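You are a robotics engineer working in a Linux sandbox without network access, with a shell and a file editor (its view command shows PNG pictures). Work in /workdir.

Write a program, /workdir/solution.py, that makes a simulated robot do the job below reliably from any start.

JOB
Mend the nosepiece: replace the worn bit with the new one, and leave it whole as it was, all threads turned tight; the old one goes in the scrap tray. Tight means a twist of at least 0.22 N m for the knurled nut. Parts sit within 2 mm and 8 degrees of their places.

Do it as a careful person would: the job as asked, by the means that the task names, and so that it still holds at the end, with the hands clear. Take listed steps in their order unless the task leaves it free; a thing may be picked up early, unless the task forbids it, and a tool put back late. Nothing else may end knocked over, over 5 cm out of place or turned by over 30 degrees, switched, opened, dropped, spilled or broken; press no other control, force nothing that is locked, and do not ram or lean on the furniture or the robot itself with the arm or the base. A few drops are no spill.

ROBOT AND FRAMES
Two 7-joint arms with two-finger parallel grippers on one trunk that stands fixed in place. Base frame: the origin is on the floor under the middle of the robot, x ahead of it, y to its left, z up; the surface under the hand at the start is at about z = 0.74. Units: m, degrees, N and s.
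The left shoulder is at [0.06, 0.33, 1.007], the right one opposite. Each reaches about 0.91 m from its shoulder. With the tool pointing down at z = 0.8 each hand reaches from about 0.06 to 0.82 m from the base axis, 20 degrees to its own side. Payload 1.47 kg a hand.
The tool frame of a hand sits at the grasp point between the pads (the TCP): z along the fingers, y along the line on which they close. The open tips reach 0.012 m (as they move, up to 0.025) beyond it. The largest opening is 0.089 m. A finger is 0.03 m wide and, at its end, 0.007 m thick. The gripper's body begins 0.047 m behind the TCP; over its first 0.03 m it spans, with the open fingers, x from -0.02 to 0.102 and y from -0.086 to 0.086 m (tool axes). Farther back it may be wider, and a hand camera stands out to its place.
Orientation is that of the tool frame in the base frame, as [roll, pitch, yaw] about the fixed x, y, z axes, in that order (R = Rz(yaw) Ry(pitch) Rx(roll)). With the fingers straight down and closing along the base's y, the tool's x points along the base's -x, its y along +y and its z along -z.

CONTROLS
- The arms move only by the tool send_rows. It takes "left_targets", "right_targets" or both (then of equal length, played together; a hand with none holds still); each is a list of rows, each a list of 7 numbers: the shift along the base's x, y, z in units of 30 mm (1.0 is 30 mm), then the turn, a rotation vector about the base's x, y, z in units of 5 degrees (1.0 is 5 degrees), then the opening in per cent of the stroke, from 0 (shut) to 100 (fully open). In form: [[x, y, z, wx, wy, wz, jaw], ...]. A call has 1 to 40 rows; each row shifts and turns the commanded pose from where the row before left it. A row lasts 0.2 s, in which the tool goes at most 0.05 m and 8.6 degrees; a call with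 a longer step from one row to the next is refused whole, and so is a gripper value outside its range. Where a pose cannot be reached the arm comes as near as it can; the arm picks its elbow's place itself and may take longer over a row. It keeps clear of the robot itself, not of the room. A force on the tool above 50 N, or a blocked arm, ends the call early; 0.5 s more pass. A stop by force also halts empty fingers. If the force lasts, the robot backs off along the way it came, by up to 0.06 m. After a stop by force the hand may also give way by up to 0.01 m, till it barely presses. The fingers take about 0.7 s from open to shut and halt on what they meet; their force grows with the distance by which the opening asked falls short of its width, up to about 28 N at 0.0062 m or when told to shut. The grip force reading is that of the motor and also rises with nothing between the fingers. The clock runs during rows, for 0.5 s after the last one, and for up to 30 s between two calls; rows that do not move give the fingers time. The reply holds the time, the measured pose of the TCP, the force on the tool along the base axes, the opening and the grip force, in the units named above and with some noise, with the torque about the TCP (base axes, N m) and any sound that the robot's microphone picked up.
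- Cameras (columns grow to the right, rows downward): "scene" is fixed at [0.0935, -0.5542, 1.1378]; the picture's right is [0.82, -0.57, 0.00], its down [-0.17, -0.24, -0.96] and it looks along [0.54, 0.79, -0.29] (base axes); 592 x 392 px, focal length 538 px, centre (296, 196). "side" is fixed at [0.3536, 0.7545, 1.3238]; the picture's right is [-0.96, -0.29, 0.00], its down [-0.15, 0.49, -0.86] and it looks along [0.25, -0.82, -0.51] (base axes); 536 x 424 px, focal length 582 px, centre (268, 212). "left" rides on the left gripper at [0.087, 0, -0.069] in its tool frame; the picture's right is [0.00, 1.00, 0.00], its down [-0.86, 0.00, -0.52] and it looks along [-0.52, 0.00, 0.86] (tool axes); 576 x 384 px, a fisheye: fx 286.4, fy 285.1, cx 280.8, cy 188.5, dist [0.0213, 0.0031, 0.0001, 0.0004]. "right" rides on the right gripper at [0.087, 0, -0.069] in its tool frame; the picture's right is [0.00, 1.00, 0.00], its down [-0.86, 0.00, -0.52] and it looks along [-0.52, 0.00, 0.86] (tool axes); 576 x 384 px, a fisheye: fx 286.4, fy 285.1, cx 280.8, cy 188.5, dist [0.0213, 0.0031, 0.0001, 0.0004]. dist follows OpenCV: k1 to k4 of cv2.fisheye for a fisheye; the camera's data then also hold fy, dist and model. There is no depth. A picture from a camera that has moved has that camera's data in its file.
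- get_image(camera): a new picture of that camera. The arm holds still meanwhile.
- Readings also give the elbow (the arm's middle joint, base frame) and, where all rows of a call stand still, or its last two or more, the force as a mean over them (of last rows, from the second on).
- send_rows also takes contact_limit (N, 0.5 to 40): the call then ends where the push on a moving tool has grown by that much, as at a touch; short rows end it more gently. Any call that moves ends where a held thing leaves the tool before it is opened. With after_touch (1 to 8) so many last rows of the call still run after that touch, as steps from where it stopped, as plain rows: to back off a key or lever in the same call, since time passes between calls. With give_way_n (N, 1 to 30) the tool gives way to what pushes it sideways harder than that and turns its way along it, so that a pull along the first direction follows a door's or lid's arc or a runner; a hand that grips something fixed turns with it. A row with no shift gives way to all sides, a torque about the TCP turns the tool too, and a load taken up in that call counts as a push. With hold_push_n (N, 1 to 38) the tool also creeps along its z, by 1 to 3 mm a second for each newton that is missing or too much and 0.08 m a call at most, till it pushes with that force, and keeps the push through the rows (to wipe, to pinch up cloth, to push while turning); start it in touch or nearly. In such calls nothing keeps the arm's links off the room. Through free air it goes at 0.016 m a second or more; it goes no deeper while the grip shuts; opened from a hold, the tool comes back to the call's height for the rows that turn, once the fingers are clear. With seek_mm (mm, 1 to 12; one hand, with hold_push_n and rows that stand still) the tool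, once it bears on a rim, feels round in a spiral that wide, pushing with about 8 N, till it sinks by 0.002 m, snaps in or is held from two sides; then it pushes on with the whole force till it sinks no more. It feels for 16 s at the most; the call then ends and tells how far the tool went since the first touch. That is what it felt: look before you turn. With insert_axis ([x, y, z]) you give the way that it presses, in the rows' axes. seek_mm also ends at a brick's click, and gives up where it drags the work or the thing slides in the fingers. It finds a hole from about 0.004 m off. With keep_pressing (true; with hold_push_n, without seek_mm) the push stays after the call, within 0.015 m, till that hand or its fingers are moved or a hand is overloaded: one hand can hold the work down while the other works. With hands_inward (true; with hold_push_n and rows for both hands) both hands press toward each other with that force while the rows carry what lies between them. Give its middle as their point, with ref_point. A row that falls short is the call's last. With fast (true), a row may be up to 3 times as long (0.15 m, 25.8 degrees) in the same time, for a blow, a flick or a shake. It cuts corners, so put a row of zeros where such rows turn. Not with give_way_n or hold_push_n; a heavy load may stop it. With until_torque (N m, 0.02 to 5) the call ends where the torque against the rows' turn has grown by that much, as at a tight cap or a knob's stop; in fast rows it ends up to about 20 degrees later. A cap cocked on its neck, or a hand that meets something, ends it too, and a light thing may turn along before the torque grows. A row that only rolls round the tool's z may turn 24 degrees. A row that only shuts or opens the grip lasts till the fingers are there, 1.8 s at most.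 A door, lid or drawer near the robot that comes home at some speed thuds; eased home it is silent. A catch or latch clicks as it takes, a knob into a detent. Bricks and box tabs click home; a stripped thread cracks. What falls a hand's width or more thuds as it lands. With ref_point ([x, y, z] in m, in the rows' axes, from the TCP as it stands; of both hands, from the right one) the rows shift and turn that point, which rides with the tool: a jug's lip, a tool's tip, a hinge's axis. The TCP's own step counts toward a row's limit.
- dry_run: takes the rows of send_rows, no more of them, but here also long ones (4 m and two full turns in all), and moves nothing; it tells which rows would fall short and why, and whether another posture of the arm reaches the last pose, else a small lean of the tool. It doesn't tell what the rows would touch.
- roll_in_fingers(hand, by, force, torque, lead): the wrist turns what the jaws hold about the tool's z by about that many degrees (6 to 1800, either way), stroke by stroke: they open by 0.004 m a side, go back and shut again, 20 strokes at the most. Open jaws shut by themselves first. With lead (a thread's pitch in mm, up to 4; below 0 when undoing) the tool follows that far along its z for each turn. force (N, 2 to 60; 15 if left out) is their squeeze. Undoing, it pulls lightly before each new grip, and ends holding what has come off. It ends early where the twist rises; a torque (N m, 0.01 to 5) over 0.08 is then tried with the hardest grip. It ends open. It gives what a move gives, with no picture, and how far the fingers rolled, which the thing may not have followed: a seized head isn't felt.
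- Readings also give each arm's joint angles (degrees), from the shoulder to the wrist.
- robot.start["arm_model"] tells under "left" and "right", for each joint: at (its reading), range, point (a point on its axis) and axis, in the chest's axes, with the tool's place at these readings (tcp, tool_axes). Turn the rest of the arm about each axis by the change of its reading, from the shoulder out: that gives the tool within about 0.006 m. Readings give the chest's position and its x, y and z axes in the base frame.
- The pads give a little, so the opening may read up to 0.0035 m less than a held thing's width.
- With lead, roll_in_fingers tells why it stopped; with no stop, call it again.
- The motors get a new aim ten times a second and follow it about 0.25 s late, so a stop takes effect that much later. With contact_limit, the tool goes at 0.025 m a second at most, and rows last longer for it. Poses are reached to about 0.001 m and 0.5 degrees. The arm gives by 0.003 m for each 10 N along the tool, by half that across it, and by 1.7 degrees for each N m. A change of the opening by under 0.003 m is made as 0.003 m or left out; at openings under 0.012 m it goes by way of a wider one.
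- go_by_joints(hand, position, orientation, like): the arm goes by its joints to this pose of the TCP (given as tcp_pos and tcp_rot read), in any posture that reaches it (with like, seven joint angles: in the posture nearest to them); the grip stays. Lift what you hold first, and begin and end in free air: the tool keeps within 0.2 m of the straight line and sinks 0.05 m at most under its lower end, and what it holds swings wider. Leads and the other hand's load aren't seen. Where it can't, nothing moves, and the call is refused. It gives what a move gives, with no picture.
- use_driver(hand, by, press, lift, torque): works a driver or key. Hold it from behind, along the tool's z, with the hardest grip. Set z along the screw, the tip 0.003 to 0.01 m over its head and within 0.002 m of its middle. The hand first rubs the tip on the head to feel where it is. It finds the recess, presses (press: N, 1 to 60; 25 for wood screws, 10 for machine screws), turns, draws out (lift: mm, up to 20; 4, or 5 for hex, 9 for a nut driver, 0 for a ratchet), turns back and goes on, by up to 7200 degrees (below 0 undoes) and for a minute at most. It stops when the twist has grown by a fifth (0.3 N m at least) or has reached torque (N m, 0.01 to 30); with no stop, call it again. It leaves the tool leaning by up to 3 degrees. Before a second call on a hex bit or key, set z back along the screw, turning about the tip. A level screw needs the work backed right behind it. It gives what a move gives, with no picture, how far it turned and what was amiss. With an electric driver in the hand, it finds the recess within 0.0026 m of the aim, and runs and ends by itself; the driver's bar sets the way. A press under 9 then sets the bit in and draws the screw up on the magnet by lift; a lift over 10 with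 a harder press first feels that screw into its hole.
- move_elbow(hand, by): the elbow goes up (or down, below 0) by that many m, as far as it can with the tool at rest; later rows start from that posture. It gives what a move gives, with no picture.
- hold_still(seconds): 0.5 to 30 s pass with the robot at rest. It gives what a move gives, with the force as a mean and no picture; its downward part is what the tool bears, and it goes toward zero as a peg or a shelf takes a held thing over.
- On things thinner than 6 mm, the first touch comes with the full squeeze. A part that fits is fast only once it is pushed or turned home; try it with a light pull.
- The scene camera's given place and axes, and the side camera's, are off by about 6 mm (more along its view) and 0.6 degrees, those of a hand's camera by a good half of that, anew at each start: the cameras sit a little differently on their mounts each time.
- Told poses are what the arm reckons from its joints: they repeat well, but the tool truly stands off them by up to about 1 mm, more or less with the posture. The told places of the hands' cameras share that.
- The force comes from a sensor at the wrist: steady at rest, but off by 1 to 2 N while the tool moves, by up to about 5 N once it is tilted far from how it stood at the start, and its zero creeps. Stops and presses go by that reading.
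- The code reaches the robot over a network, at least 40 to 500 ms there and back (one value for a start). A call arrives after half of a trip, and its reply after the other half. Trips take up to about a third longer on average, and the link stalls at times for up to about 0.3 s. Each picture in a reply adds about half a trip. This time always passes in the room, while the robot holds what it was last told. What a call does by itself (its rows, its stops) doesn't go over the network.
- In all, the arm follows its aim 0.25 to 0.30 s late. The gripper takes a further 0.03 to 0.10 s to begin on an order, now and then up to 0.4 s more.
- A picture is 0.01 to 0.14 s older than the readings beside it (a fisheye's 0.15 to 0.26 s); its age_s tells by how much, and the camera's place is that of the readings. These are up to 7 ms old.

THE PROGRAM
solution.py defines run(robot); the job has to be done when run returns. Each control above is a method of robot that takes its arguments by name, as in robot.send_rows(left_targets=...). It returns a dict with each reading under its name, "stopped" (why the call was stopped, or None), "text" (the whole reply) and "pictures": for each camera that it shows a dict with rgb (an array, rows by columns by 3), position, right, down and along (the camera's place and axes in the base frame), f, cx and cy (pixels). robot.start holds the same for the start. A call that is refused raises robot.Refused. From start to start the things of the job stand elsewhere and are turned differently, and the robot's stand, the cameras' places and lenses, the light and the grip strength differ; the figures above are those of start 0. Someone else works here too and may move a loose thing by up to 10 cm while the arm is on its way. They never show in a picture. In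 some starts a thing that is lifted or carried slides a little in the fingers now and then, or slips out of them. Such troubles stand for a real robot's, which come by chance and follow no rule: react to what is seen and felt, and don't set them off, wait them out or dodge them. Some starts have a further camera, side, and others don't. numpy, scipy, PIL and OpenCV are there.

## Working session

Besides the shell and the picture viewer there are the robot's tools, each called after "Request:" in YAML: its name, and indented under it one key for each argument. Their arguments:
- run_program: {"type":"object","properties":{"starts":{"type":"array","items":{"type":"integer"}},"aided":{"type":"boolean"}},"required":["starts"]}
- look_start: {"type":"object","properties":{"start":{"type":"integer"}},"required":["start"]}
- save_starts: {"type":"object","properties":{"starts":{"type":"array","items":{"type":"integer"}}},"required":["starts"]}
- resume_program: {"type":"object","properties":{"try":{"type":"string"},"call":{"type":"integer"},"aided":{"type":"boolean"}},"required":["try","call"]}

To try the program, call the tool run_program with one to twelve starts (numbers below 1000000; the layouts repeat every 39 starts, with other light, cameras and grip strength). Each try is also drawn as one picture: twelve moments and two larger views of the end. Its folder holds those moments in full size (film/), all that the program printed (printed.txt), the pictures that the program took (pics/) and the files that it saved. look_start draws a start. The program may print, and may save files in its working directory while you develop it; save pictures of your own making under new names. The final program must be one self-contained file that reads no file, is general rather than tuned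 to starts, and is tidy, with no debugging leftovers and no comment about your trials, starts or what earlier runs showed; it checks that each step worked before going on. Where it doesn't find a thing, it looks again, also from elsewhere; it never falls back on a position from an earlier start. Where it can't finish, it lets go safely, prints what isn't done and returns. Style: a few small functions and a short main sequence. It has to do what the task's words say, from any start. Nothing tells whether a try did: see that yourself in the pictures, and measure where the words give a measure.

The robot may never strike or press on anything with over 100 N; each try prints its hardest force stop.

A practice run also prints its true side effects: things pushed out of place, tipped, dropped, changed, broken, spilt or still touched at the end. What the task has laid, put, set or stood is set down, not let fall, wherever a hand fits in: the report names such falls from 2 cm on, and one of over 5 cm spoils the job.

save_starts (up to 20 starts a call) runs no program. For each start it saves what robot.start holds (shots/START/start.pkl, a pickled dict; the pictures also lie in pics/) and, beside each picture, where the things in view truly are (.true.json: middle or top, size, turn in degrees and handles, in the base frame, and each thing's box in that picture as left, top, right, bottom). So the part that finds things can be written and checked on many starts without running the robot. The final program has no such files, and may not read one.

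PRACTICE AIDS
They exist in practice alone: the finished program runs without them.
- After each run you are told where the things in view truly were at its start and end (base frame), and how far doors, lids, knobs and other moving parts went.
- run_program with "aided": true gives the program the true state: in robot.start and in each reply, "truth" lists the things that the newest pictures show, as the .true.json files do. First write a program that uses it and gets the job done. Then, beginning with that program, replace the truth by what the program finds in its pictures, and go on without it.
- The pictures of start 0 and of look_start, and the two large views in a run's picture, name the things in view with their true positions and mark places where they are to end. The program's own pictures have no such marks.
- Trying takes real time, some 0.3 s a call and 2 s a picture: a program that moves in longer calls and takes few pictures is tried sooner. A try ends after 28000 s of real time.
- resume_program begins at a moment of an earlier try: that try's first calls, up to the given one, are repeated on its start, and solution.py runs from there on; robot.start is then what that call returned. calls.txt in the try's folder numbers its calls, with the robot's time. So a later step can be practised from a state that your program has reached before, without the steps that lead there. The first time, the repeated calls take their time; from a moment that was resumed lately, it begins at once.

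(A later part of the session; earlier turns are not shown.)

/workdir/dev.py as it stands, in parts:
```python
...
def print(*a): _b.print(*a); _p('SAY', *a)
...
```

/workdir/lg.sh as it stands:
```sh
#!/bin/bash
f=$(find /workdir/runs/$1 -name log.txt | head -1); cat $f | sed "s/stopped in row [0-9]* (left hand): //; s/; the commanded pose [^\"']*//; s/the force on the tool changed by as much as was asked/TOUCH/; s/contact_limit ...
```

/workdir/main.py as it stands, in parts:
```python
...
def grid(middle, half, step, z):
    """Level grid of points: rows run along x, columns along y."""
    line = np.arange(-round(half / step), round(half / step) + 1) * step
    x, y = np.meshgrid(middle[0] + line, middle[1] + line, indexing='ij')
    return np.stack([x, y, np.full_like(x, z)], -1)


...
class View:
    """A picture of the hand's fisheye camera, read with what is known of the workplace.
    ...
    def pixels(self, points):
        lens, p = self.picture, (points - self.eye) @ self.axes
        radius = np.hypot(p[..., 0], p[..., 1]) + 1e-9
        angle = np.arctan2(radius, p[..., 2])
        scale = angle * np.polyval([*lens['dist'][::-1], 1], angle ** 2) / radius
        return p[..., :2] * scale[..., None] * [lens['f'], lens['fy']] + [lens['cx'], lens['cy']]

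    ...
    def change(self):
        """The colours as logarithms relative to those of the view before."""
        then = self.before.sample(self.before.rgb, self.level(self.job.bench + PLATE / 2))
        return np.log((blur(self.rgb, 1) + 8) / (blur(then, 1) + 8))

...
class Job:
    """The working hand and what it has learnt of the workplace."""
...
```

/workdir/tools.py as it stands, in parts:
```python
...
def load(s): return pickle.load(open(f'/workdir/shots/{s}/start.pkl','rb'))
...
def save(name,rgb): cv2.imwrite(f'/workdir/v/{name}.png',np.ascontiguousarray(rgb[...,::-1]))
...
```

Request:
run_program:
  starts: [1,2,3,5,10,13,16,17,18]
  aided: true

```text
start 1: the program ran to its end; ended at 431 s after 243 calls; force stops 0; side effects: none; picture: runs/034_start1/film.png
truly, at the start (base frame, m): new bit middle [0.671, -0.155, 0.789], turned -91.0 degrees; guide tube middle [0.633, 0.005, 0.835], turned -90.0 degrees; knurled nut middle [0.633, 0.005, 0.814], turned -90.0 degrees; jaw head middle [0.641, 0.005, 0.872], turned -90.0 degrees; scrap tray top [0.543, -0.195, 0.744], turned -90.0 degrees; scrap tray middle [0.543, -0.195, 0.754], turned -90.0 degrees; kitting board middle [0.633, 0.195, 0.748], turned -90.0 degrees; kitting board middle [0.67, -0.18, 0.749], turned -91.0 degrees
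truly, at the end (base frame, m): new bit middle [0.671, -0.155, 0.789], turned -91.0 degrees; return spring middle [0.62, -0.194, 0.746], turned -164.0 degrees; guide tube middle [0.725, 0.023, 0.751], turned -13.0 degrees; knurled nut middle [0.625, -0.104, 0.749], turned 19.0 degrees; jaw head middle [0.511, 0.216, 0.761], turned -87.0 degrees; worn bit middle [0.508, -0.025, 0.744], turned -147.0 degrees; scrap tray top [0.543, -0.195, 0.744], turned -90.0 degrees; kitting board middle [0.633, 0.195, 0.748], turned -90.0 degrees; leaflet middle [0.839, -0.003, 0.873], turned -89.0 degrees; kitting board middle [0.67, -0.18, 0.749], turned -91.0 degrees; seals carton middle [0.923, 0.508, 0.845], turned -92.0 degrees

start 2: the program ran to its end; ended at 554 s after 255 calls; force stops 0; side effects: nose bit worn was dropped, not set down; picture: runs/034_start2/film.png
truly, at the start (base frame, m): new bit middle [0.667, 0.014, 0.789], turned -97.0 degrees; guide tube middle [0.633, 0.155, 0.835], turned -90.0 degrees; knurled nut middle [0.633, 0.155, 0.814], turned -90.0 degrees; jaw head middle [0.641, 0.155, 0.872], turned -90.0 degrees; scrap tray top [0.543, -0.045, 0.744], turned -90.0 degrees; scrap tray middle [0.543, -0.045, 0.754], turned -90.0 degrees; kitting board middle [0.633, 0.345, 0.748], turned -90.0 degrees
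truly, at the end (base frame, m): new bit middle [0.667, 0.014, 0.789], turned -97.0 degrees; return spring middle [0.629, 0.221, 0.751], turned 84.0 degrees; guide tube middle [0.59, 0.029, 0.751], turned 101.0 degrees; knurled nut middle [0.556, 0.235, 0.758], turned 9.0 degrees; jaw head middle [0.511, 0.367, 0.761], turned -75.0 degrees; worn bit middle [0.674, 0.074, 0.744], turned -88.0 degrees; scrap tray top [0.543, -0.046, 0.744], turned -90.0 degrees; scrap tray middle [0.543, -0.046, 0.754], turned -90.0 degrees; kitting board middle [0.664, -0.011, 0.749], turned -97.0 degrees; leaflet middle [0.823, 0.107, 0.873], turned -89.0 degrees; kitting board middle [0.633, 0.345, 0.748], turned -90.0 degrees

start 3: the program ran to its end; ended at 467 s after 246 calls; force stops 0; side effects: none; picture: runs/034_start3/film.png
truly, at the start (base frame, m): new bit middle [0.757, 0.037, 0.789], turned -80.0 degrees; guide tube middle [0.633, 0.055, 0.835], turned -90.0 degrees; knurled nut middle [0.633, 0.055, 0.814], turned -90.0 degrees; jaw head middle [0.641, 0.055, 0.872], turned -90.0 degrees; scrap tray top [0.543, -0.145, 0.744], turned -90.0 degrees; scrap tray middle [0.543, -0.145, 0.754], turned -90.0 degrees
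truly, at the end (base frame, m): new bit middle [0.757, 0.037, 0.789], turned -80.0 degrees; return spring middle [0.625, -0.052, 0.746], turned -90.0 degrees; guide tube middle [0.604, 0.087, 0.777], turned -134.0 degrees; knurled nut middle [0.725, 0.075, 0.753], turned 125.0 degrees; jaw head middle [0.511, 0.266, 0.761], turned -81.0 degrees; worn bit middle [0.617, 0.102, 0.761], turned 166.0 degrees; scrap tray top [0.543, -0.145, 0.744], turned -90.0 degrees; kitting board middle [0.633, 0.245, 0.748], turned -90.0 degrees; kitting board middle [0.761, 0.013, 0.749], turned -80.0 degrees; leaflet middle [0.917, 0.072, 0.873], turned -91.0 degrees; seals carton middle [0.923, 0.558, 0.845], turned -92.0 degrees

start 5: the program ran to its end; ended at 494 s after 270 calls; force stops 0; side effects: none; picture: runs/034_start5/film.png
truly, at the start (base frame, m): new bit middle [0.691, -0.021, 0.789], turned -91.0 degrees; guide tube middle [0.683, 0.105, 0.835], turned -90.0 degrees; knurled nut middle [0.683, 0.105, 0.814], turned -90.0 degrees; jaw head middle [0.691, 0.105, 0.872], turned -90.0 degrees; scrap tray top [0.593, -0.095, 0.744], turned -90.0 degrees; scrap tray middle [0.593, -0.095, 0.754], turned -90.0 degrees; kitting board middle [0.691, -0.046, 0.749], turned -91.0 degrees
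truly, at the end (base frame, m): new bit middle [0.691, -0.021, 0.789], turned -91.0 degrees; return spring middle [0.71, -0.057, 0.754], turned 61.0 degrees; guide tube middle [0.647, 0.128, 0.777], turned -100.0 degrees; knurled nut middle [0.736, 0.234, 0.757], turned -159.0 degrees; jaw head middle [0.561, 0.317, 0.761], turned -75.0 degrees; worn bit middle [0.764, 0.093, 0.749], turned 72.0 degrees; scrap tray top [0.593, -0.095, 0.744], turned -90.0 degrees; kitting board middle [0.691, -0.046, 0.749], turned -91.0 degrees; scrap tray middle [0.593, -0.095, 0.754], turned -90.0 degrees; leaflet middle [0.893, 0.207, 0.873], turned -84.0 degrees; kitting board middle [0.683, 0.295, 0.748], turned -90.0 degrees
Trying again: the arm does not reach its pose.
Trying again: the arm does not reach its pose.

start 10: the program ran to its end; ended at 504 s after 245 calls; force stops 0; side effects: none; picture: runs/034_start10/film.png
truly, at the start (base frame, m): new bit middle [0.72, 0.086, 0.789], turned -68.0 degrees; guide tube middle [0.683, 0.205, 0.835], turned -90.0 degrees; knurled nut middle [0.683, 0.205, 0.814], turned -90.0 degrees; jaw head middle [0.691, 0.205, 0.872], turned -90.0 degrees; scrap tray top [0.593, 0.005, 0.744], turned -90.0 degrees; scrap tray middle [0.593, 0.005, 0.754], turned -90.0 degrees
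truly, at the end (base frame, m): new bit middle [0.72, 0.086, 0.789], turned -68.0 degrees; return spring middle [0.602, 0.246, 0.746], turned -95.0 degrees; guide tube middle [0.665, 0.246, 0.777], turned -154.0 degrees; knurled nut middle [0.776, 0.215, 0.749], turned 76.0 degrees; jaw head middle [0.56, 0.418, 0.761], turned -65.0 degrees; worn bit middle [0.67, 0.34, 0.752], turned 11.0 degrees; scrap tray top [0.593, 0.005, 0.744], turned -90.0 degrees; kitting board middle [0.729, 0.063, 0.749], turned -68.0 degrees; leaflet middle [0.937, 0.154, 0.873], turned -90.0 degrees; kitting board middle [0.683, 0.395, 0.748], turned -90.0 degrees; scrap tray middle [0.593, 0.005, 0.754], turned -90.0 degrees

start 13: the program ran to its end; ended at 455 s after 243 calls; force stops 0; side effects: nose bit worn was dropped, not set down; picture: runs/034_start13/film.png
truly, at the start (base frame, m): new bit middle [0.681, -0.046, 0.789], turned -68.0 degrees; guide tube middle [0.633, 0.055, 0.835], turned -90.0 degrees; knurled nut middle [0.633, 0.055, 0.814], turned -90.0 degrees; jaw head middle [0.641, 0.055, 0.872], turned -90.0 degrees; scrap tray top [0.543, -0.145, 0.744], turned -90.0 degrees; scrap tray middle [0.543, -0.145, 0.754], turned -90.0 degrees; kitting board middle [0.633, 0.245, 0.748], turned -90.0 degrees
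truly, at the end (base frame, m): new bit middle [0.681, -0.046, 0.789], turned -68.0 degrees; return spring middle [0.581, 0.184, 0.759], turned -155.0 degrees; guide tube middle [0.768, 0.091, 0.751], turned -173.0 degrees; knurled nut middle [0.611, -0.115, 0.749], turned -8.0 degrees; jaw head middle [0.511, 0.266, 0.761], turned -82.0 degrees; worn bit middle [0.551, -0.119, 0.748], turned 122.0 degrees; scrap tray top [0.542, -0.145, 0.744], turned -90.0 degrees; kitting board middle [0.69, -0.07, 0.749], turned -68.0 degrees; kitting board middle [0.633, 0.245, 0.748], turned -90.0 degrees; scrap tray middle [0.542, -0.145, 0.754], turned -90.0 degrees; leaflet middle [0.901, -0.027, 0.873], turned -88.0 degrees

start 16: the program ran to its end; ended at 467 s after 256 calls; force stops 0; side effects: none; picture: runs/034_start16/film.png
truly, at the start (base frame, m): new bit middle [0.676, -0.078, 0.789], turned -95.0 degrees; guide tube middle [0.633, 0.055, 0.835], turned -90.0 degrees; knurled nut middle [0.633, 0.055, 0.814], turned -90.0 degrees; jaw head middle [0.641, 0.055, 0.872], turned -90.0 degrees; scrap tray top [0.543, -0.145, 0.744], turned -90.0 degrees; scrap tray middle [0.543, -0.145, 0.754], turned -90.0 degrees; kitting board middle [0.674, -0.103, 0.749], turned -95.0 degrees; kitting board middle [0.633, 0.245, 0.748], turned -90.0 degrees
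truly, at the end (base frame, m): new bit middle [0.676, -0.078, 0.789], turned -95.0 degrees; return spring middle [0.569, 0.081, 0.751], turned -108.0 degrees; guide tube middle [0.72, 0.038, 0.751], turned 88.0 degrees; knurled nut middle [0.655, 0.135, 0.749], turned 152.0 degrees; jaw head middle [0.511, 0.267, 0.761], turned -81.0 degrees; worn bit middle [0.59, -0.023, 0.749], turned -26.0 degrees; scrap tray top [0.543, -0.145, 0.744], turned -90.0 degrees; kitting board middle [0.674, -0.103, 0.749], turned -95.0 degrees; leaflet middle [0.874, 0.043, 0.873], turned -98.0 degrees; kitting board middle [0.633, 0.245, 0.748], turned -90.0 degrees; scrap tray middle [0.543, -0.145, 0.754], turned -90.0 degrees
Trying again: the arm does not reach its pose.

start 17: the program ran to its end; ended at 405 s after 242 calls; force stops 0; side effects: none; picture: runs/034_start17/film.png
truly, at the start (base frame, m): new bit middle [0.653, -0.102, 0.789], turned -76.0 degrees; guide tube middle [0.633, 0.055, 0.835], turned -90.0 degrees; knurled nut middle [0.633, 0.055, 0.814], turned -90.0 degrees; jaw head middle [0.641, 0.055, 0.872], turned -90.0 degrees; scrap tray top [0.543, -0.145, 0.744], turned -90.0 degrees; scrap tray middle [0.543, -0.145, 0.754], turned -90.0 degrees
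truly, at the end (base frame, m): new bit middle [0.653, -0.102, 0.789], turned -76.0 degrees; return spring middle [0.638, 0.097, 0.761], turned -169.0 degrees; guide tube middle [0.722, 0.07, 0.751], turned -55.0 degrees; knurled nut middle [0.6, 0.013, 0.759], turned -32.0 degrees; jaw head middle [0.511, 0.267, 0.761], turned -81.0 degrees; worn bit middle [0.577, -0.112, 0.76], turned -15.0 degrees; scrap tray top [0.543, -0.145, 0.744], turned -90.0 degrees; leaflet middle [0.84, 0.154, 0.873], turned -86.0 degrees; kitting board middle [0.659, -0.126, 0.749], turned -76.0 degrees; kitting board middle [0.633, 0.245, 0.748], turned -90.0 degrees; scrap tray middle [0.543, -0.145, 0.754], turned -90.0 degrees

start 18: the program ran to its end; ended at 463 s after 279 calls; force stops 0; side effects: nose bit worn was dropped, not set down; picture: runs/034_start18/film.png
truly, at the start (base frame, m): new bit middle [0.746, -0.026, 0.789], turned -94.0 degrees; guide tube middle [0.633, 0.055, 0.835], turned -90.0 degrees; knurled nut middle [0.633, 0.055, 0.814], turned -90.0 degrees; jaw head middle [0.641, 0.055, 0.872], turned -90.0 degrees; scrap tray top [0.543, -0.145, 0.744], turned -90.0 degrees; scrap tray middle [0.543, -0.145, 0.754], turned -90.0 degrees; kitting board middle [0.633, 0.245, 0.748], turned -90.0 degrees
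truly, at the end (base frame, m): new bit middle [0.746, -0.026, 0.789], turned -94.0 degrees; return spring middle [0.629, 0.127, 0.746], turned -180.0 degrees; guide tube middle [0.647, -0.014, 0.756], turned -126.0 degrees; knurled nut middle [0.547, 0.045, 0.749], turned -137.0 degrees; jaw head middle [0.512, 0.265, 0.761], turned -83.0 degrees; worn bit middle [0.567, 0.097, 0.75], turned 41.0 degrees; scrap tray top [0.543, -0.145, 0.744], turned -90.0 degrees; kitting board middle [0.633, 0.245, 0.748], turned -90.0 degrees; leaflet middle [0.905, 0.059, 0.873], turned -86.0 degrees; kitting board middle [0.744, -0.051, 0.749], turned -94.0 degrees; seals carton middle [0.923, 0.558, 0.845], turned -92.0 degrees
Trying again: the arm does not reach its pose.
Trying again: the arm does not reach its pose.
```

```bash
cd /workdir; for r in 5 16 18; do ./lg.sh 034_start$r | grep -B4 'does not reach its pose.$' | tr -s ' ' | cut -c1-260 | head -6; done
cat > data3.py <<'E'
import pickle, glob, numpy as np, json, cv2, types
import main as M
P={p.name:p for p in (M.JAW_HEAD,M.NUT,M.TUBE,M.SPRING,M.WORN_BIT,M.NEW_BIT)}
_c={}
def finds(run):
    if run not in _c: _c[run]=pickle.load(open(f'runs/{run}/finds.pkl','rb'))
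    return _c[run]
def views(f):
    job=M.Job.__new__(M.Job); job.mount,job.bench,job.bench_colour,job.nose,job.turn=f['mount'],f['bench'],f['colour'],f['nose'],f['turn']
    return [M.View(p,job,b and M.View(b,job)) for p,b in zip(f['pics'],f.get('before',[None]*3))]
def get(a):
    run,name,i=a.split(',')[:3]; f=[f for f in finds(run) if f['part']==name][int(i)]
    return f,views(f),P[name]
E
cat > t16.py <<'E'
import sys,time; from data3 import *; from tools import save,grid
out=[]
for a in sys.argv[1:]:
    f,vs,part=get(a); t=f['truth'][part.name]; print(a,t['centre'],t['tilt']); row=[[],[]]
    for v in vs:
        c=np.round(v.pixels(np.array(t['centre']))).astype(int); k=2.5; half=48
        T=np.float32([[k,0,(half-c[0])*k],[0,k,(half-c[1])*k]])
        for r,im in zip(row,(v.rgb/v.job.bench_colour*[150,140,120],128+v.change()*300)):
            r.append(cv2.warpAffine(np.clip(im,0,255).astype(np.uint8),T,(240,240),flags=cv2.INTER_CUBIC))
    out.append(np.hstack(row[0]+row[1]))
save('ov',grid(out,1))
E
python3 t16.py "034_start3,guide tube,0" "034_start5,guide tube,0" "034_start10,guide tube,0" "034_start18,guide tube,0" "034_start3,worn bit,0"
```

```text
[22.3, 7.1, 4.7, 99.8, -0.8, 73.2, -153.0]
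 #168 295.5 9r [0.5981, 0.093, 0.9875] [ 1.9 -18.4 9.1] F [-0.3, 1.0, -1.2] Tz 0.06 op 0.0188 27.9 J 23 59 1 ['left hand out of reach, approached as far as the arm can: row 5 (row 5: the arm is stretched; short by 0.008 m and 2.0 degrees)']
 #169 296.5 5r [0.5984, 0.0933, 0.9877] [ 1.9 -18.4 9. ] F [0.0, 0.5, -1.2] Tz 0.03 op 0.0188 27.5 J 23 59 1 ['left hand out of reach, approached as far as the arm can: row 1 (row 1: the arm is stretched; short by 0.016 m and 4.0 degrees)']
 #170 297.5 5r [0.5984, 0.0933, 0.9876] [ 1.9 -18.4 9. ] F [-0.1, 0.3, -1.1] Tz 0.03 op 0.0188 28.0 J 23 59 1 ['left hand out of reach, approached as far as the arm can: row 1 (row 1: the arm is stretched; short by 0.016 m and 4.0 degrees)']
SAY Trying again: the arm does not reach its pose.
--
[22.4, 6.9, 4.4, 100.0, -0.5, 73.0, -153.2]
 #166 298.5 33r [0.613, 0.0839, 0.9829] [134.3 -14. 10.2] F [-0.3, -0.4, -0.9] Tz -0.01 op 0.0189 28.2 J 27 61 -11 ['left hand out of reach, approached as far as the arm can: row 20 (row 20: the arm is stretched; short by 0.007 m and 7.0 degrees)']
 #167 299.5 14r [0.6134, 0.0846, 0.9831] [135.6 -14. 10.3] F [-0.4, -0.5, -0.6] Tz -0.03 op 0.0189 27.8 J 27 60 -11 ['left hand out of reach, approached as far as the arm can: row 1 (row 1: the arm is stretched; short by 0.005 m and 6.0 degrees)']
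 #168 300.7 14r [0.613, 0.0847, 0.982] [136.7 -14.1 10.5] F [-0.2, -0.3, -1.0] Tz -0.01 op 0.0189 27.4 J 27 60 -12 ['left hand out of reach, approached as far as the arm can: row 1 (row 1: the arm is stretched; short by 0.005 m and 6.0 degrees)']
SAY Trying again: the arm does not reach its pose.
[23.2, 7.1, 3.5, 99.8, -0.2, 73.1, -153.4]
 #170 261.0 15r [0.6281, 0.0438, 0.9671] [ 64.3 -24.9 -23.7] F [1.3, 0.0, 0.1] Tz -0.06 op 0.0188 28.2 J 13 64 7 ['left hand out of reach, approached as far as the arm can: row 14 (row 14: the arm is stretched; short by 0.011 m and 6.0 degrees)']
 #171 261.8 2r [0.6281, 0.0436, 0.9668] [ 64.7 -25.2 -24.1] F [1.2, 0.0, 0.2] Tz -0.05 op 0.0188 28.2 J 13 64 8 ['left hand out of reach, approached as far as the arm can: row 1 (row 1: the arm is stretched; short by 0.011 m and 5.0 degrees)']
 #172 262.5 2r [0.6286, 0.0427, 0.9655] [ 65.2 -25.2 -24.3] F [0.9, 0.1, 0.3] Tz -0.02 op 0.0188 28.0 J 12 63 8 ['left hand out of reach, approached as far as the arm can: row 1 (row 1: the arm is stretched; short by 0.011 m and 5.0 degrees)']
SAY Trying again: the arm does not reach its pose.
--
034_start3,guide tube,0 [0.604, 0.087, 0.777] 0
034_start5,guide tube,0 [0.647, 0.128, 0.777] 0
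034_start10,guide tube,0 [0.665, 0.246, 0.777] 0
034_start18,guide tube,0 [0.647, -0.014, 0.756] 112
034_start3,worn bit,0 [0.617, 0.102, 0.761] 64
```

View /workdir/v/ov.png

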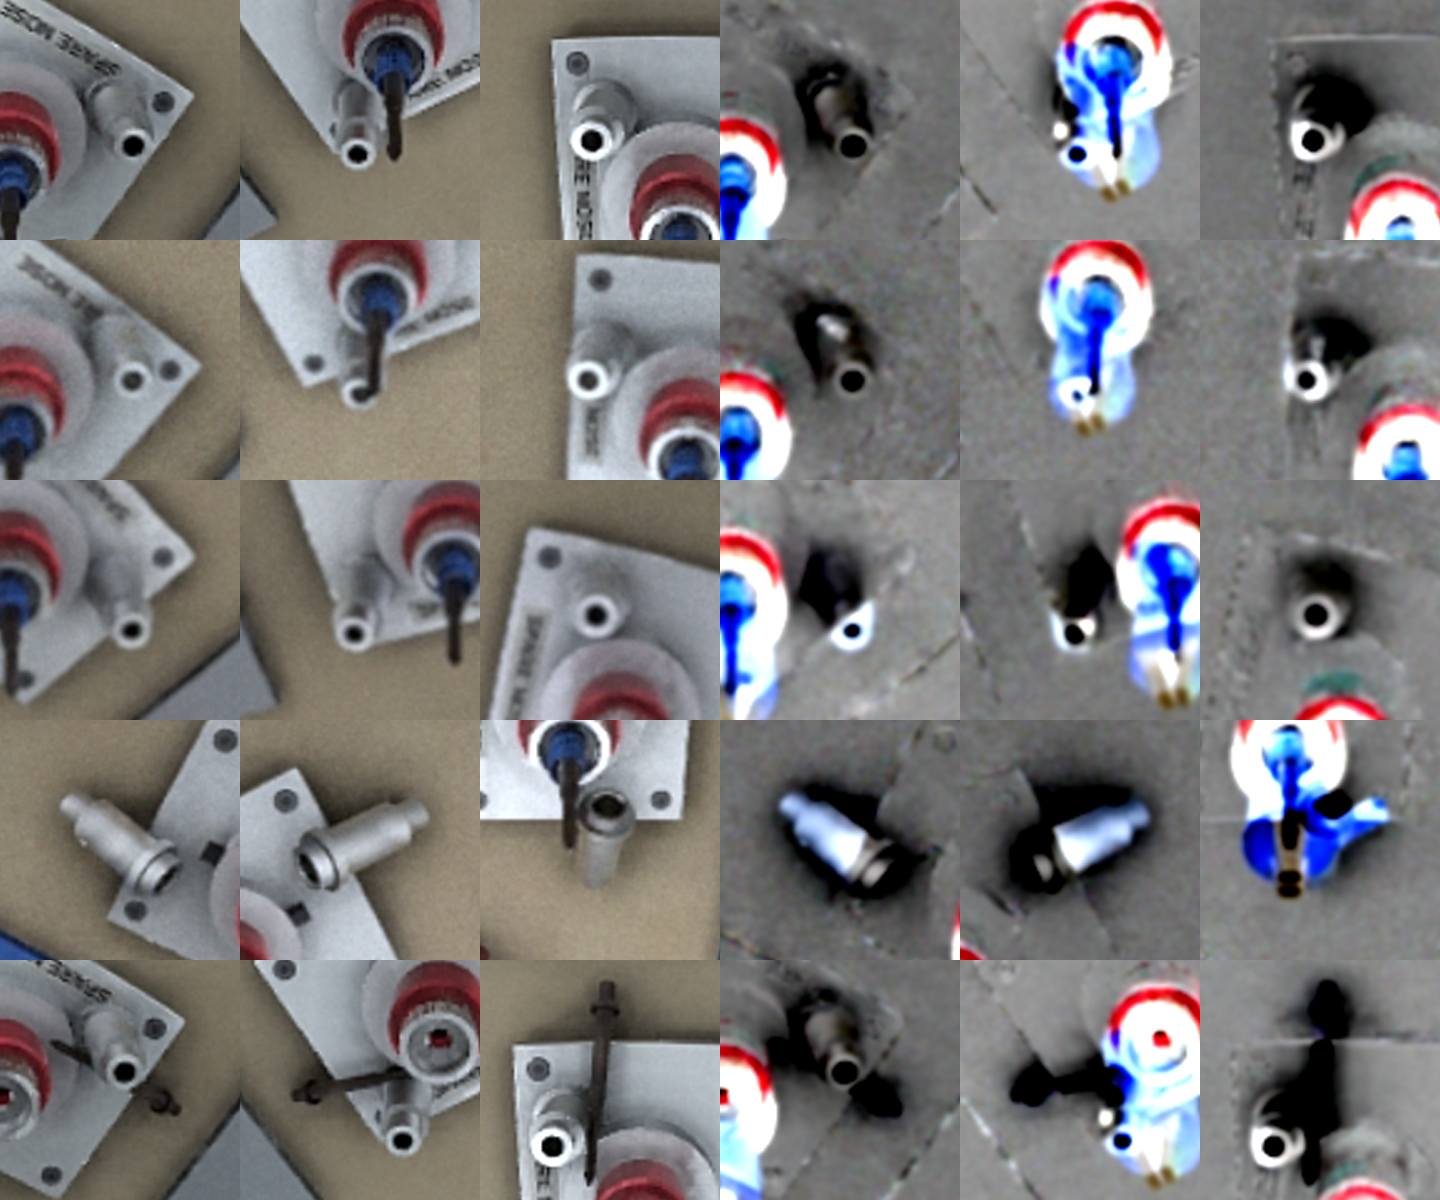

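```bash
cd /workdir && ls && cat build.sh && wc -l p*.py dev.py && cat p1_head.py
```

```text
build.sh
data2.py
data3.py
dev.py
e1.py
e2.py
ed.py
exp1.py
kin.py
last.sh
lg.sh
lib0.py
lib1.py
lib2.py
main.py
main_032.py
ov.py
p1_head.py
p2_vision.py
p3_hand.py
p4_job.py
pics
run2.py
runs
s_all.py
s_exp.py
shots
show.py
sm.sh
solution.py
sq.sh
start0
t1.py
t10.py
t11.py
t12.py
t13.py
t14.py
t15.py
t16.py
t2.py
t3.py
t4.py
t5.py
t6.py
t7.py
t8.py
t9.py
tools.py
v
v1a.py
v2a.py
vis.py
vis1.py
vis2.py
#!/bin/bash
cd /workdir; cat p1_head.py p2_vision.py p3_hand.py p4_job.py > main.py
if [ "$1" = final ]; then cp main.py solution.py; else cat main.py dev.py $1 > solution.py; fi
python3 -c "import ast;ast.parse(open('solution.py').read())"; python3 -c "
from main import *
print(rotation(attitude()).as_euler('xyz',degrees=True), rotation(attitude(30,20,0)).as_matrix().round(2))"; wc -l main.py
  111 p1_head.py
  288 p2_vision.py
  124 p3_hand.py
  626 p4_job.py
   77 dev.py
 1226 total
"""Replaces the worn bit of the nosepiece with the left hand, guided by its camera and by touch.

The jaw head, nut, guide tube and spring come off and are stood on the bench; the worn bit goes
into the scrap tray, the new one into the nose, and the parts go back in reverse order.
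Lengths are in metres and angles in degrees.
"""
from contextlib import suppress
from dataclasses import dataclass
from itertools import product

import cv2
import numpy as np
from scipy.optimize import least_squares
from scipy.spatial.distance import cdist
from scipy.spatial.transform import Rotation

UP = np.array([0.0, 0.0, 1.0])
STROKE = 0.089          # widest opening of the fingers
FINGER = 0.025          # the nearly shut fingertips reach this far beyond the TCP
SHOULDER = np.array([0.06, 0.33])
POSTURE = [25, 7, 0, 100, 0, 73, -150]     # joint angles with the elbow upright, far from their ends
BOLTS = np.array([[0.04, 0.05], [0.04, -0.05], [-0.04, -0.05], [-0.04, 0.05]])   # from the nose's axis
STATIONS = np.array([[0, 0], [0.01, 0.19], [-0.03, -0.17]])     # over the fixture, the board and the tray
PLATE = 0.012           # top of the fixture's plate, over the bench
TRAVEL = 0.22           # height of the TCP over the bench at which a load clears the nose
TIP_DIRECTION = -100    # where the fingers point when they are laid level to stand a part up
TIGHT = 0.22            # the least twist that the nut must have, in N m
TRIES = 10


class Trouble(Exception):
    """A step cannot be finished."""


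class Slipped(Trouble):
    """The load has left the fingers, or they now hold it elsewhere."""


class OutOfReach(Trouble):
    """The arm does not get to a pose in its present posture."""


@dataclass(frozen=True)
class Part:
    name: str
    material: str
    profile: tuple      # cylinders (from, to, radius) along its axis, from the foot up
    length: float
    width: float        # across the place where it is gripped
    hold: float         # height of the TCP over its foot when it is gripped upright
    seat: float         # height of its foot over the bench when it is in the nose
    feeler: float       # opening at which the fingertips rest on its top
    match: float        # a silhouette that fits better than this is taken for the part

    @property
    def radius(self):
        return max(radius for _, _, radius in self.profile)

    @property
    def middle(self):
        """Half the height of its coloured body."""
        return self.profile[-1][1] / 2


BIT_PROFILE = ((0, 0.05, 0.003), (0.01, 0.013, 0.0055), (0.05, 0.082, 0.002))
TUBE_PROFILE = ((0, 0.042, 0.0093), (0.01, 0.013, 0.0125), (0.042, 0.054, 0.007))
JAW_HEAD = Part('jaw head', 'brass', ((0, 0.025, 0.011),), 0.043, 0.022, 0.029, 0.110, 0.0, 0.52)
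NUT = Part('knurled nut', 'black', ((0, 0.018, 0.018),), 0.018, 0.036, 0.029, 0.069, 0.030, 0.66)
TUBE = Part('guide tube', 'steel', TUBE_PROFILE, 0.054, 0.0187, 0.043, 0.068, 0.009, 0.57)
SPRING = Part('return spring', 'blue', ((0, 0.022, 0.006),), 0.022, 0.012, 0.0365, 0.069, 0.009, 0.6)
WORN_BIT = Part('worn bit', 'dark', BIT_PROFILE, 0.082, 0.006, 0.050, 0.056, 0.0, 0.53)
NEW_BIT = Part('new bit', 'brass', BIT_PROFILE, 0.082, 0.006, 0.050, 0.056, 0.0, 0.42)


# ---------------------------------------------------------------- geometry

def toward(angle):
    return np.array([np.cos(np.radians(angle)), np.sin(np.radians(angle))])


def bearing(xy):
    return np.degrees(np.arctan2(xy[1], xy[0]))


def turned(xy, angle):
    return np.asarray(xy) @ np.array([toward(angle), toward(angle + 90)])


def wrapped(angle, middle):
    return middle + (angle - middle + 180) % 360 - 180


def distance(a, b):
    return np.linalg.norm(np.subtract(a[:2], b[:2]))


def grid(middle, half, step, z):
    """Level grid of points: rows run along x, columns along y."""
    line = np.arange(-round(half / step), round(half / step) + 1) * step
    x, y = np.meshgrid(middle[0] + line, middle[1] + line, indexing='ij')
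    return np.stack([x, y, np.full_like(x, z)], -1)


def blur(image, sigma):
    return cv2.GaussianBlur(image, (0, 0), sigma)


def ramp(value, zero, one):
    return np.clip((value - zero) / (one - zero), 0, 1)
```

```bash
cd /workdir && cat p2_vision.py
```

```text
# ---------------------------------------------------------------- seeing

class View:
    """A picture of the hand's fisheye camera, read with what is known of the workplace.

    A view from the same pose before any part was loose tells the parts from the things that belong there.
    """

    CLEAR_ROWS = 230    # the fingers hide what lies below

    def __init__(self, picture, job, before=None):
        self.picture, self.job, self.before, self.maps = picture, job, before, {}
        self.rgb = picture['rgb'].astype(np.float32)
        self.set_mount(job.mount)

    def set_mount(self, mount):
        """Takes in the camera's shift and turn on its seat."""
        axes = np.array([self.picture[k] for k in ('right', 'down', 'along')])
        self.eye = self.picture['position'] + mount[:3] @ axes
        self.axes = axes.T @ Rotation.from_rotvec(mount[3:]).as_matrix()

    def pixels(self, points):
        lens, p = self.picture, (points - self.eye) @ self.axes
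        radius = np.hypot(p[..., 0], p[..., 1]) + 1e-9
        angle = np.arctan2(radius, p[..., 2])
        scale = angle * np.polyval([*lens['dist'][::-1], 1], angle ** 2) / radius
        return p[..., :2] * scale[..., None] * [lens['f'], lens['fy']] + [lens['cx'], lens['cy']]

    def level(self, z):
        """Where the ray of each pixel comes down to a height."""
        lens, (row, column) = self.picture, np.indices(self.rgb.shape[:2])
        p = np.stack([(column - lens['cx']) / lens['f'], (row - lens['cy']) / lens['fy']], -1)
        angle = radius = np.linalg.norm(p, axis=-1, keepdims=True) + 1e-9
        for _ in range(3):
            angle = radius / np.polyval([*lens['dist'][::-1], 1], angle ** 2)
        rays = np.concatenate([p / radius * np.sin(angle), np.cos(angle)], -1) @ self.axes.T
        return self.eye + rays * (z - self.eye[2]) / np.minimum(rays[..., 2:], -0.01)

    def sees(self, points):
        u, v = np.moveaxis(self.pixels(points), -1, 0)
        return (v > 0) & (v < self.CLEAR_ROWS) & (abs(u - self.picture['cx']) < 240) & ~self.behind_nose(points)

    def behind_nose(self, points):
        if self.job.nose is None:
            return np.False_
        sight, off = self.eye - points, self.job.nose - points[..., :2]
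        share = np.clip((off * sight[..., :2]).sum(-1) / ((sight[..., :2] ** 2).sum(-1) + 1e-9), 0, 1)
        gap = np.linalg.norm(off - share[..., None] * sight[..., :2], axis=-1)
        return (gap < 0.017) & (points[..., 2] + share * sight[..., 2] < self.job.bench + 0.1)

    def sample(self, image, points):
        return cv2.remap(image, self.pixels(points).astype(np.float32), None, cv2.INTER_LINEAR)

    def shades(self, around=0):
        """Brightness, red over blue and red over green, as logarithms relative to the bench.

        They are those of each pixel, or the median of a square of that many pixels around it.
        """
        rgb = cv2.medianBlur(self.picture['rgb'], around) if around else blur(self.rgb, 0.7)
        r, g, b = np.moveaxis(np.log((rgb + 4.0) / (self.job.bench_colour + 4)), -1, 0)
        return g, r - b, r - g

    def change(self):
        """The colours as logarithms relative to those of the view before."""
        then = self.before.sample(self.before.rgb, self.level(self.job.bench + PLATE / 2))
        return np.log((blur(self.rgb, 1) + 8) / (blur(then, 1) + 8))

    def map_of(self, material):
        """How much each pixel looks like the material, from 0 to 1."""
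        if material not in self.maps:
            self.maps[material] = self.likeness(material).astype(np.float32)
        return self.maps[material]

    def likeness(self, material):
        light, warm, red = self.shades()
        light_round, warm_round, red_round = self.shades(61 if material == 'steel' else 21)
        grey = ramp(warm, -0.07, -0.21) * ramp(warm, -0.9, -0.7)
        redness = red / np.maximum(warm, 0.1)
        red_contrast = light + red - light_round - red_round
        if material == 'steel':
            stands_out = np.maximum(ramp(warm_round, -0.22, -0.14), ramp(light - light_round, 0.05, 0.2))
            return grey * ramp(light, -0.85, -0.6) * stands_out
        if material == 'brass':
            before_blue = ramp(warm_round, -0.6, -0.9) * ramp(warm, -0.7, -0.3) * ramp(red_contrast, 0.2, 0.5)
            return np.maximum(ramp(warm, 0.1, 0.55), before_blue) * ramp(redness, 0.75, 0.55)
        if material == 'dark':
            in_red = ramp(red_round - red, 0.1, 0.35) * ramp(light, -0.3, -0.55) * ramp(red_round, 0.25, 0.4)
            return np.maximum(ramp(red_contrast, -0.2, -0.45) * ramp(red, 0.5, 0.3), in_red)
        return {'black': np.maximum(grey * ramp(light, -0.25, -0.5), ramp(light, -1.0, -1.3) * ramp(warm, 0.3, 0.1)),
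                'blue': ramp(warm, -0.3, -0.55) * cv2.dilate(ramp(warm, -0.65, -0.9), np.ones((7, 7))),
                'red': ramp(red, 0.3, 0.7) * ramp(redness, 0.6, 0.8),
                'bench': ramp(abs(warm), 0.2, 0.1) * ramp(light, -1.0, -0.7)}[material]


def hull(views, material, points):
    """How much the points look like the material in every view that sees them."""
    seen = np.array([view.sees(points) for view in views])
    like = np.array([view.sample(view.map_of(material), points) for view in views])
    return np.where(seen, like, 1).min(0) * seen.any(0)


def dark_spots(plan, step):
    """How much darker each place of a plan view is than a ring round it."""
    light = np.log(plan.mean(2) + 8)
    soft = blur(light, 0.001 / step)
    ring = [np.roll(soft, np.round(toward(a) * 0.007 / step).astype(int), (0, 1)) for a in range(0, 360, 30)]
    return np.sort(ring, 0)[2] - blur(light, 0.002 / step)


def spot_fixture(view, middle, half, z, turns):
    """The likeliest place of the plate's four bolts round a red body: score, [x, y] and turn."""
    points = grid(middle, half, 0.001, z)
    spots = cv2.dilate(np.clip(dark_spots(view.sample(view.rgb, points), 0.001), 0, 0.25), np.ones((3, 3)))
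    body = blur(view.sample(view.rgb, points + 0.035 * UP), 4) + 8
    red = np.clip(np.log(body[..., 0] / body[..., 1]) - 0.2, 0, 0.3)
    found = []
    for turn in turns:
        shifts = np.round(turned(BOLTS, turn) / 0.001).astype(int)
        score = blur(red + sum(np.roll(spots, -shift, (0, 1)) for shift in shifts), 1)
        found.append((score.max(), points.reshape(-1, 3)[score.argmax(), :2], turn))
    return max(found, key=lambda f: f[0])


def bolt_pixel(view, xy, z):
    """The exact pixel of the bolt near a place, or None where it is hidden."""
    points = grid(xy, 0.016, 0.00025, z)
    plan = view.sample(view.rgb, points)
    spots = dark_spots(plan, 0.00025)[40:-40, 40:-40]
    middle = points[40:-40, 40:-40].reshape(-1, 3)[spots.argmax()]
    if spots.max() < 0.15 or not view.sees(middle):
        return None
    light = plan.mean(2)
    for _ in range(3):
        off = np.linalg.norm(points - middle, axis=-1)
        dark, bright = np.median(light[off < 0.0035]), np.median(light[(off > 0.006) & (off < 0.0075)])
        weight = (ramp(light, bright * 0.75 + dark * 0.25, bright * 0.25 + dark * 0.75) + 1e-6) * (off < 0.006)
        middle = np.average(points.reshape(-1, 3), 0, weight.ravel())
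    return view.pixels(middle)


def calibrate(views, xy, turn, z):
    """Fits the camera's mount and the fixture's place to the bolts: mount, [x, y], turn; or None."""
    marks = []
    for view in views:
        _, seen_at, _ = spot_fixture(view, xy, 0.09, z, [turn])
        marks += [(view, bolt, bolt_pixel(view, seen_at + turned(bolt, turn), z)) for bolt in BOLTS]
    marks = [mark for mark in marks if mark[2] is not None]

    def misfit(v):
        for view in views:
            view.set_mount(v[:6])
        errors = [view.pixels(np.r_[v[6:8] + turned(bolt, v[8]), z]) - pixel for view, bolt, pixel in marks]
        return np.r_[np.ravel(errors) / 0.4, v[:6] / [0.004, 0.004, 0.007, 0.007, 0.007, 0.007]]

    fit = least_squares(misfit, np.r_[np.zeros(6), xy, turn], loss='cauchy', x_scale=[0.001] * 8 + [0.3])
    good = np.linalg.norm(misfit(fit.x)[:-6].reshape(-1, 2), axis=1) < 2.5
    return (fit.x[:6], fit.x[6:8], fit.x[8]) if good.sum() >= 7 else None


@dataclass
class Pose:
    """Where a part is. Standing, its feed tube points along heading; lying, its top end does."""
    part: Part
    values: np.ndarray  # the middle's x, y, z, then heading, tilt and roll
    match: float = 0.0

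    @property
    def middle(self):
        return self.values[:3]

    @property
    def heading(self):
        return self.values[3]

    @property
    def upright(self):
        return self.values[4] < 45

    def place(self, points):
        """From the part's own axes, with the origin at its foot, into the base frame."""
        turn = Rotation.from_euler('ZYZ', self.values[3:], degrees=True).as_matrix()
        return (np.asarray(points) - UP * self.part.middle) @ turn.T + self.middle


def outline(part):
    """The part as convex pieces, each the points of two circles."""
    circle = np.array([[*toward(a), 0] for a in range(0, 360, 20)])
    pieces = [np.r_[circle * r + low * UP, circle * r + high * UP] for low, high, r in part.profile]
    if part is JAW_HEAD:
        disc = Rotation.from_euler('y', -45, degrees=True).apply(circle * 0.003)
        pieces.append(np.r_[disc + [0.009, 0, 0.022], disc + [0.025, 0, 0.007]])
    return np.array(pieces)


def overlap(view, material, pieces):
    """Intersection over union of the pieces' silhouette with the material in and round it."""
    pixels, like = view.pixels(pieces), view.map_of(material)
    low = np.maximum(pixels.min((0, 1)).astype(int) - 7, 0)
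    high = np.minimum(pixels.max((0, 1)).astype(int) + 8, (like.shape[1], view.CLEAR_ROWS))
    like = like[low[1]:high[1], low[0]:high[0]]
    if min(like.shape) < 2:
        return 0.0
    fine = np.zeros(np.multiply(like.shape, 4), np.uint8)
    for piece in pixels:
        cv2.fillConvexPoly(fine, cv2.convexHull(np.round((piece - low) * 4 + 1.5).astype(np.int32)), 255)
    shape = cv2.resize(fine, like.shape[::-1], interpolation=cv2.INTER_AREA) / np.float32(255)
    common = (shape * like).sum()
    return common / (shape.sum() + (like * cv2.dilate(shape, np.ones((13, 13)))).sum() - common + 1e-6)


def refined(views, pose, steps, rounds, floor=0.0):
    """Moves a pose, in steps that halve from round to round, to where its silhouettes fit best."""
    part, pieces = pose.part, outline(pose.part)
    views = [view for view in views if view.sees(pose.middle)]
    weight = (1 if pose.upright else 0.93) / max(len(views), 1)     # a lying pose has more freedom to fit

    def scored(values):
        shape = Pose(part, values).place(pieces)
        return Pose(part, values, weight * sum(overlap(view, part.material, shape) for view in views))

    def possible(trial):
        return abs(trial.values[4] - 90 * (not pose.upright)) < 20 and trial.middle[2] > floor

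    best = scored(pose.values)
    for size, _, move in product(0.5 ** np.arange(rounds), range(2), np.diag(steps)[np.nonzero(steps)]):
        for step in (move * size, -move * size):
            while (trial := scored(best.values + step)).match > best.match + 1e-4 and possible(trial):
                best = trial
    return best


def blobs(views, material, xy, half, bench):
    """Middles and long axes of the patches of a material that the views agree on."""
    for height in (0.006, 0.02, 0.05):
        points = grid(xy, half, 0.0015, bench + height)
        count, labels, stats, _ = cv2.connectedComponentsWithStats(np.uint8(hull(views, material, points) > 0.4))
        for label in range(1, count):
            if 4 <= stats[label, cv2.CC_STAT_AREA] <= 1300:
                patch = points[labels == label][:, :2]
                yield patch.mean(0), bearing(np.linalg.eigh(np.cov(patch.T))[1][:, 1])


def guesses(part, xy, axis, bench, spacing=45):
    """The ways in which a part may stand or lie at a place."""
    headings = axis + np.arange(0, 360, spacing)
    poses = [(part.middle, heading, 0, 0) for heading in (headings if part is JAW_HEAD else [0])]
    poses += product([part.radius], headings, [90], (-76, 76, 180) if part is JAW_HEAD else [0])
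    return [Pose(part, np.array([*xy, bench + 0.002 + z, *angles])) for z, *angles in poses]


def locate(views, part, xy, half, bench, ruled_out):
    """The pose that best explains the views, or None."""
    def improved(pose, rounds):
        heading = 12 if part is JAW_HEAD or not pose.upright else 0
        tilt = 0 if pose.upright else 6
        steps = [0.002, 0.002, 0.003, heading, tilt, 2 * tilt * (part is JAW_HEAD)]
        return refined(views, pose, steps, rounds, bench + (part.middle if pose.upright else part.radius) - 0.004)

    poses = [pose for middle, axis in blobs(views, part.material, xy, half, bench) if not ruled_out(middle)
             for pose in guesses(part, middle, axis, bench)]
    for rounds, keep in ((0, 24), (1, 5), (3, 1), (4, 1)):
        if len(poses) == 1 and not poses[0].upright:
            poses += [p for p in guesses(part, poses[0].middle[:2], poses[0].heading, bench, 180) if not p.upright]
        poses = [improved(pose, rounds) for pose in poses]
        poses = sorted((p for p in poses if not ruled_out(p.middle)), key=lambda p: -p.match)[:keep]
    return poses[0] if poses else None


def upside_down(views, nut):
    """Whether a standing nut shows its wide bore."""
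    def light(radius):
        ring = nut.place([[[*toward(a) * radius, NUT.length] for a in range(0, 360, 15)]])
        return np.median([view.sample(view.rgb, ring) for view in views])
    return light(0.0118) < 0.7 * light(0.0158)


def spot_tray(view, xy, bench):
    """The middle of the largest red patch, the sides of its rectangle and the first side's heading; or None."""
    points = grid(xy, 0.3, 0.002, bench + 0.028)
    red = cv2.morphologyEx(np.uint8(hull([view], 'red', points) > 0.5), cv2.MORPH_CLOSE, np.ones((7, 7)))
    patches = cv2.findContours(red, cv2.RETR_EXTERNAL, cv2.CHAIN_APPROX_SIMPLE)[0]
    patch = max(patches, key=cv2.contourArea, default=None)
    if patch is None or cv2.contourArea(patch) < 750:
        return None
    middle, sides, heading = cv2.minAreaRect(np.float32(points[patch[:, 0, 1], patch[:, 0, 0], :2]))
    return np.array(middle), np.array(sides), heading
```

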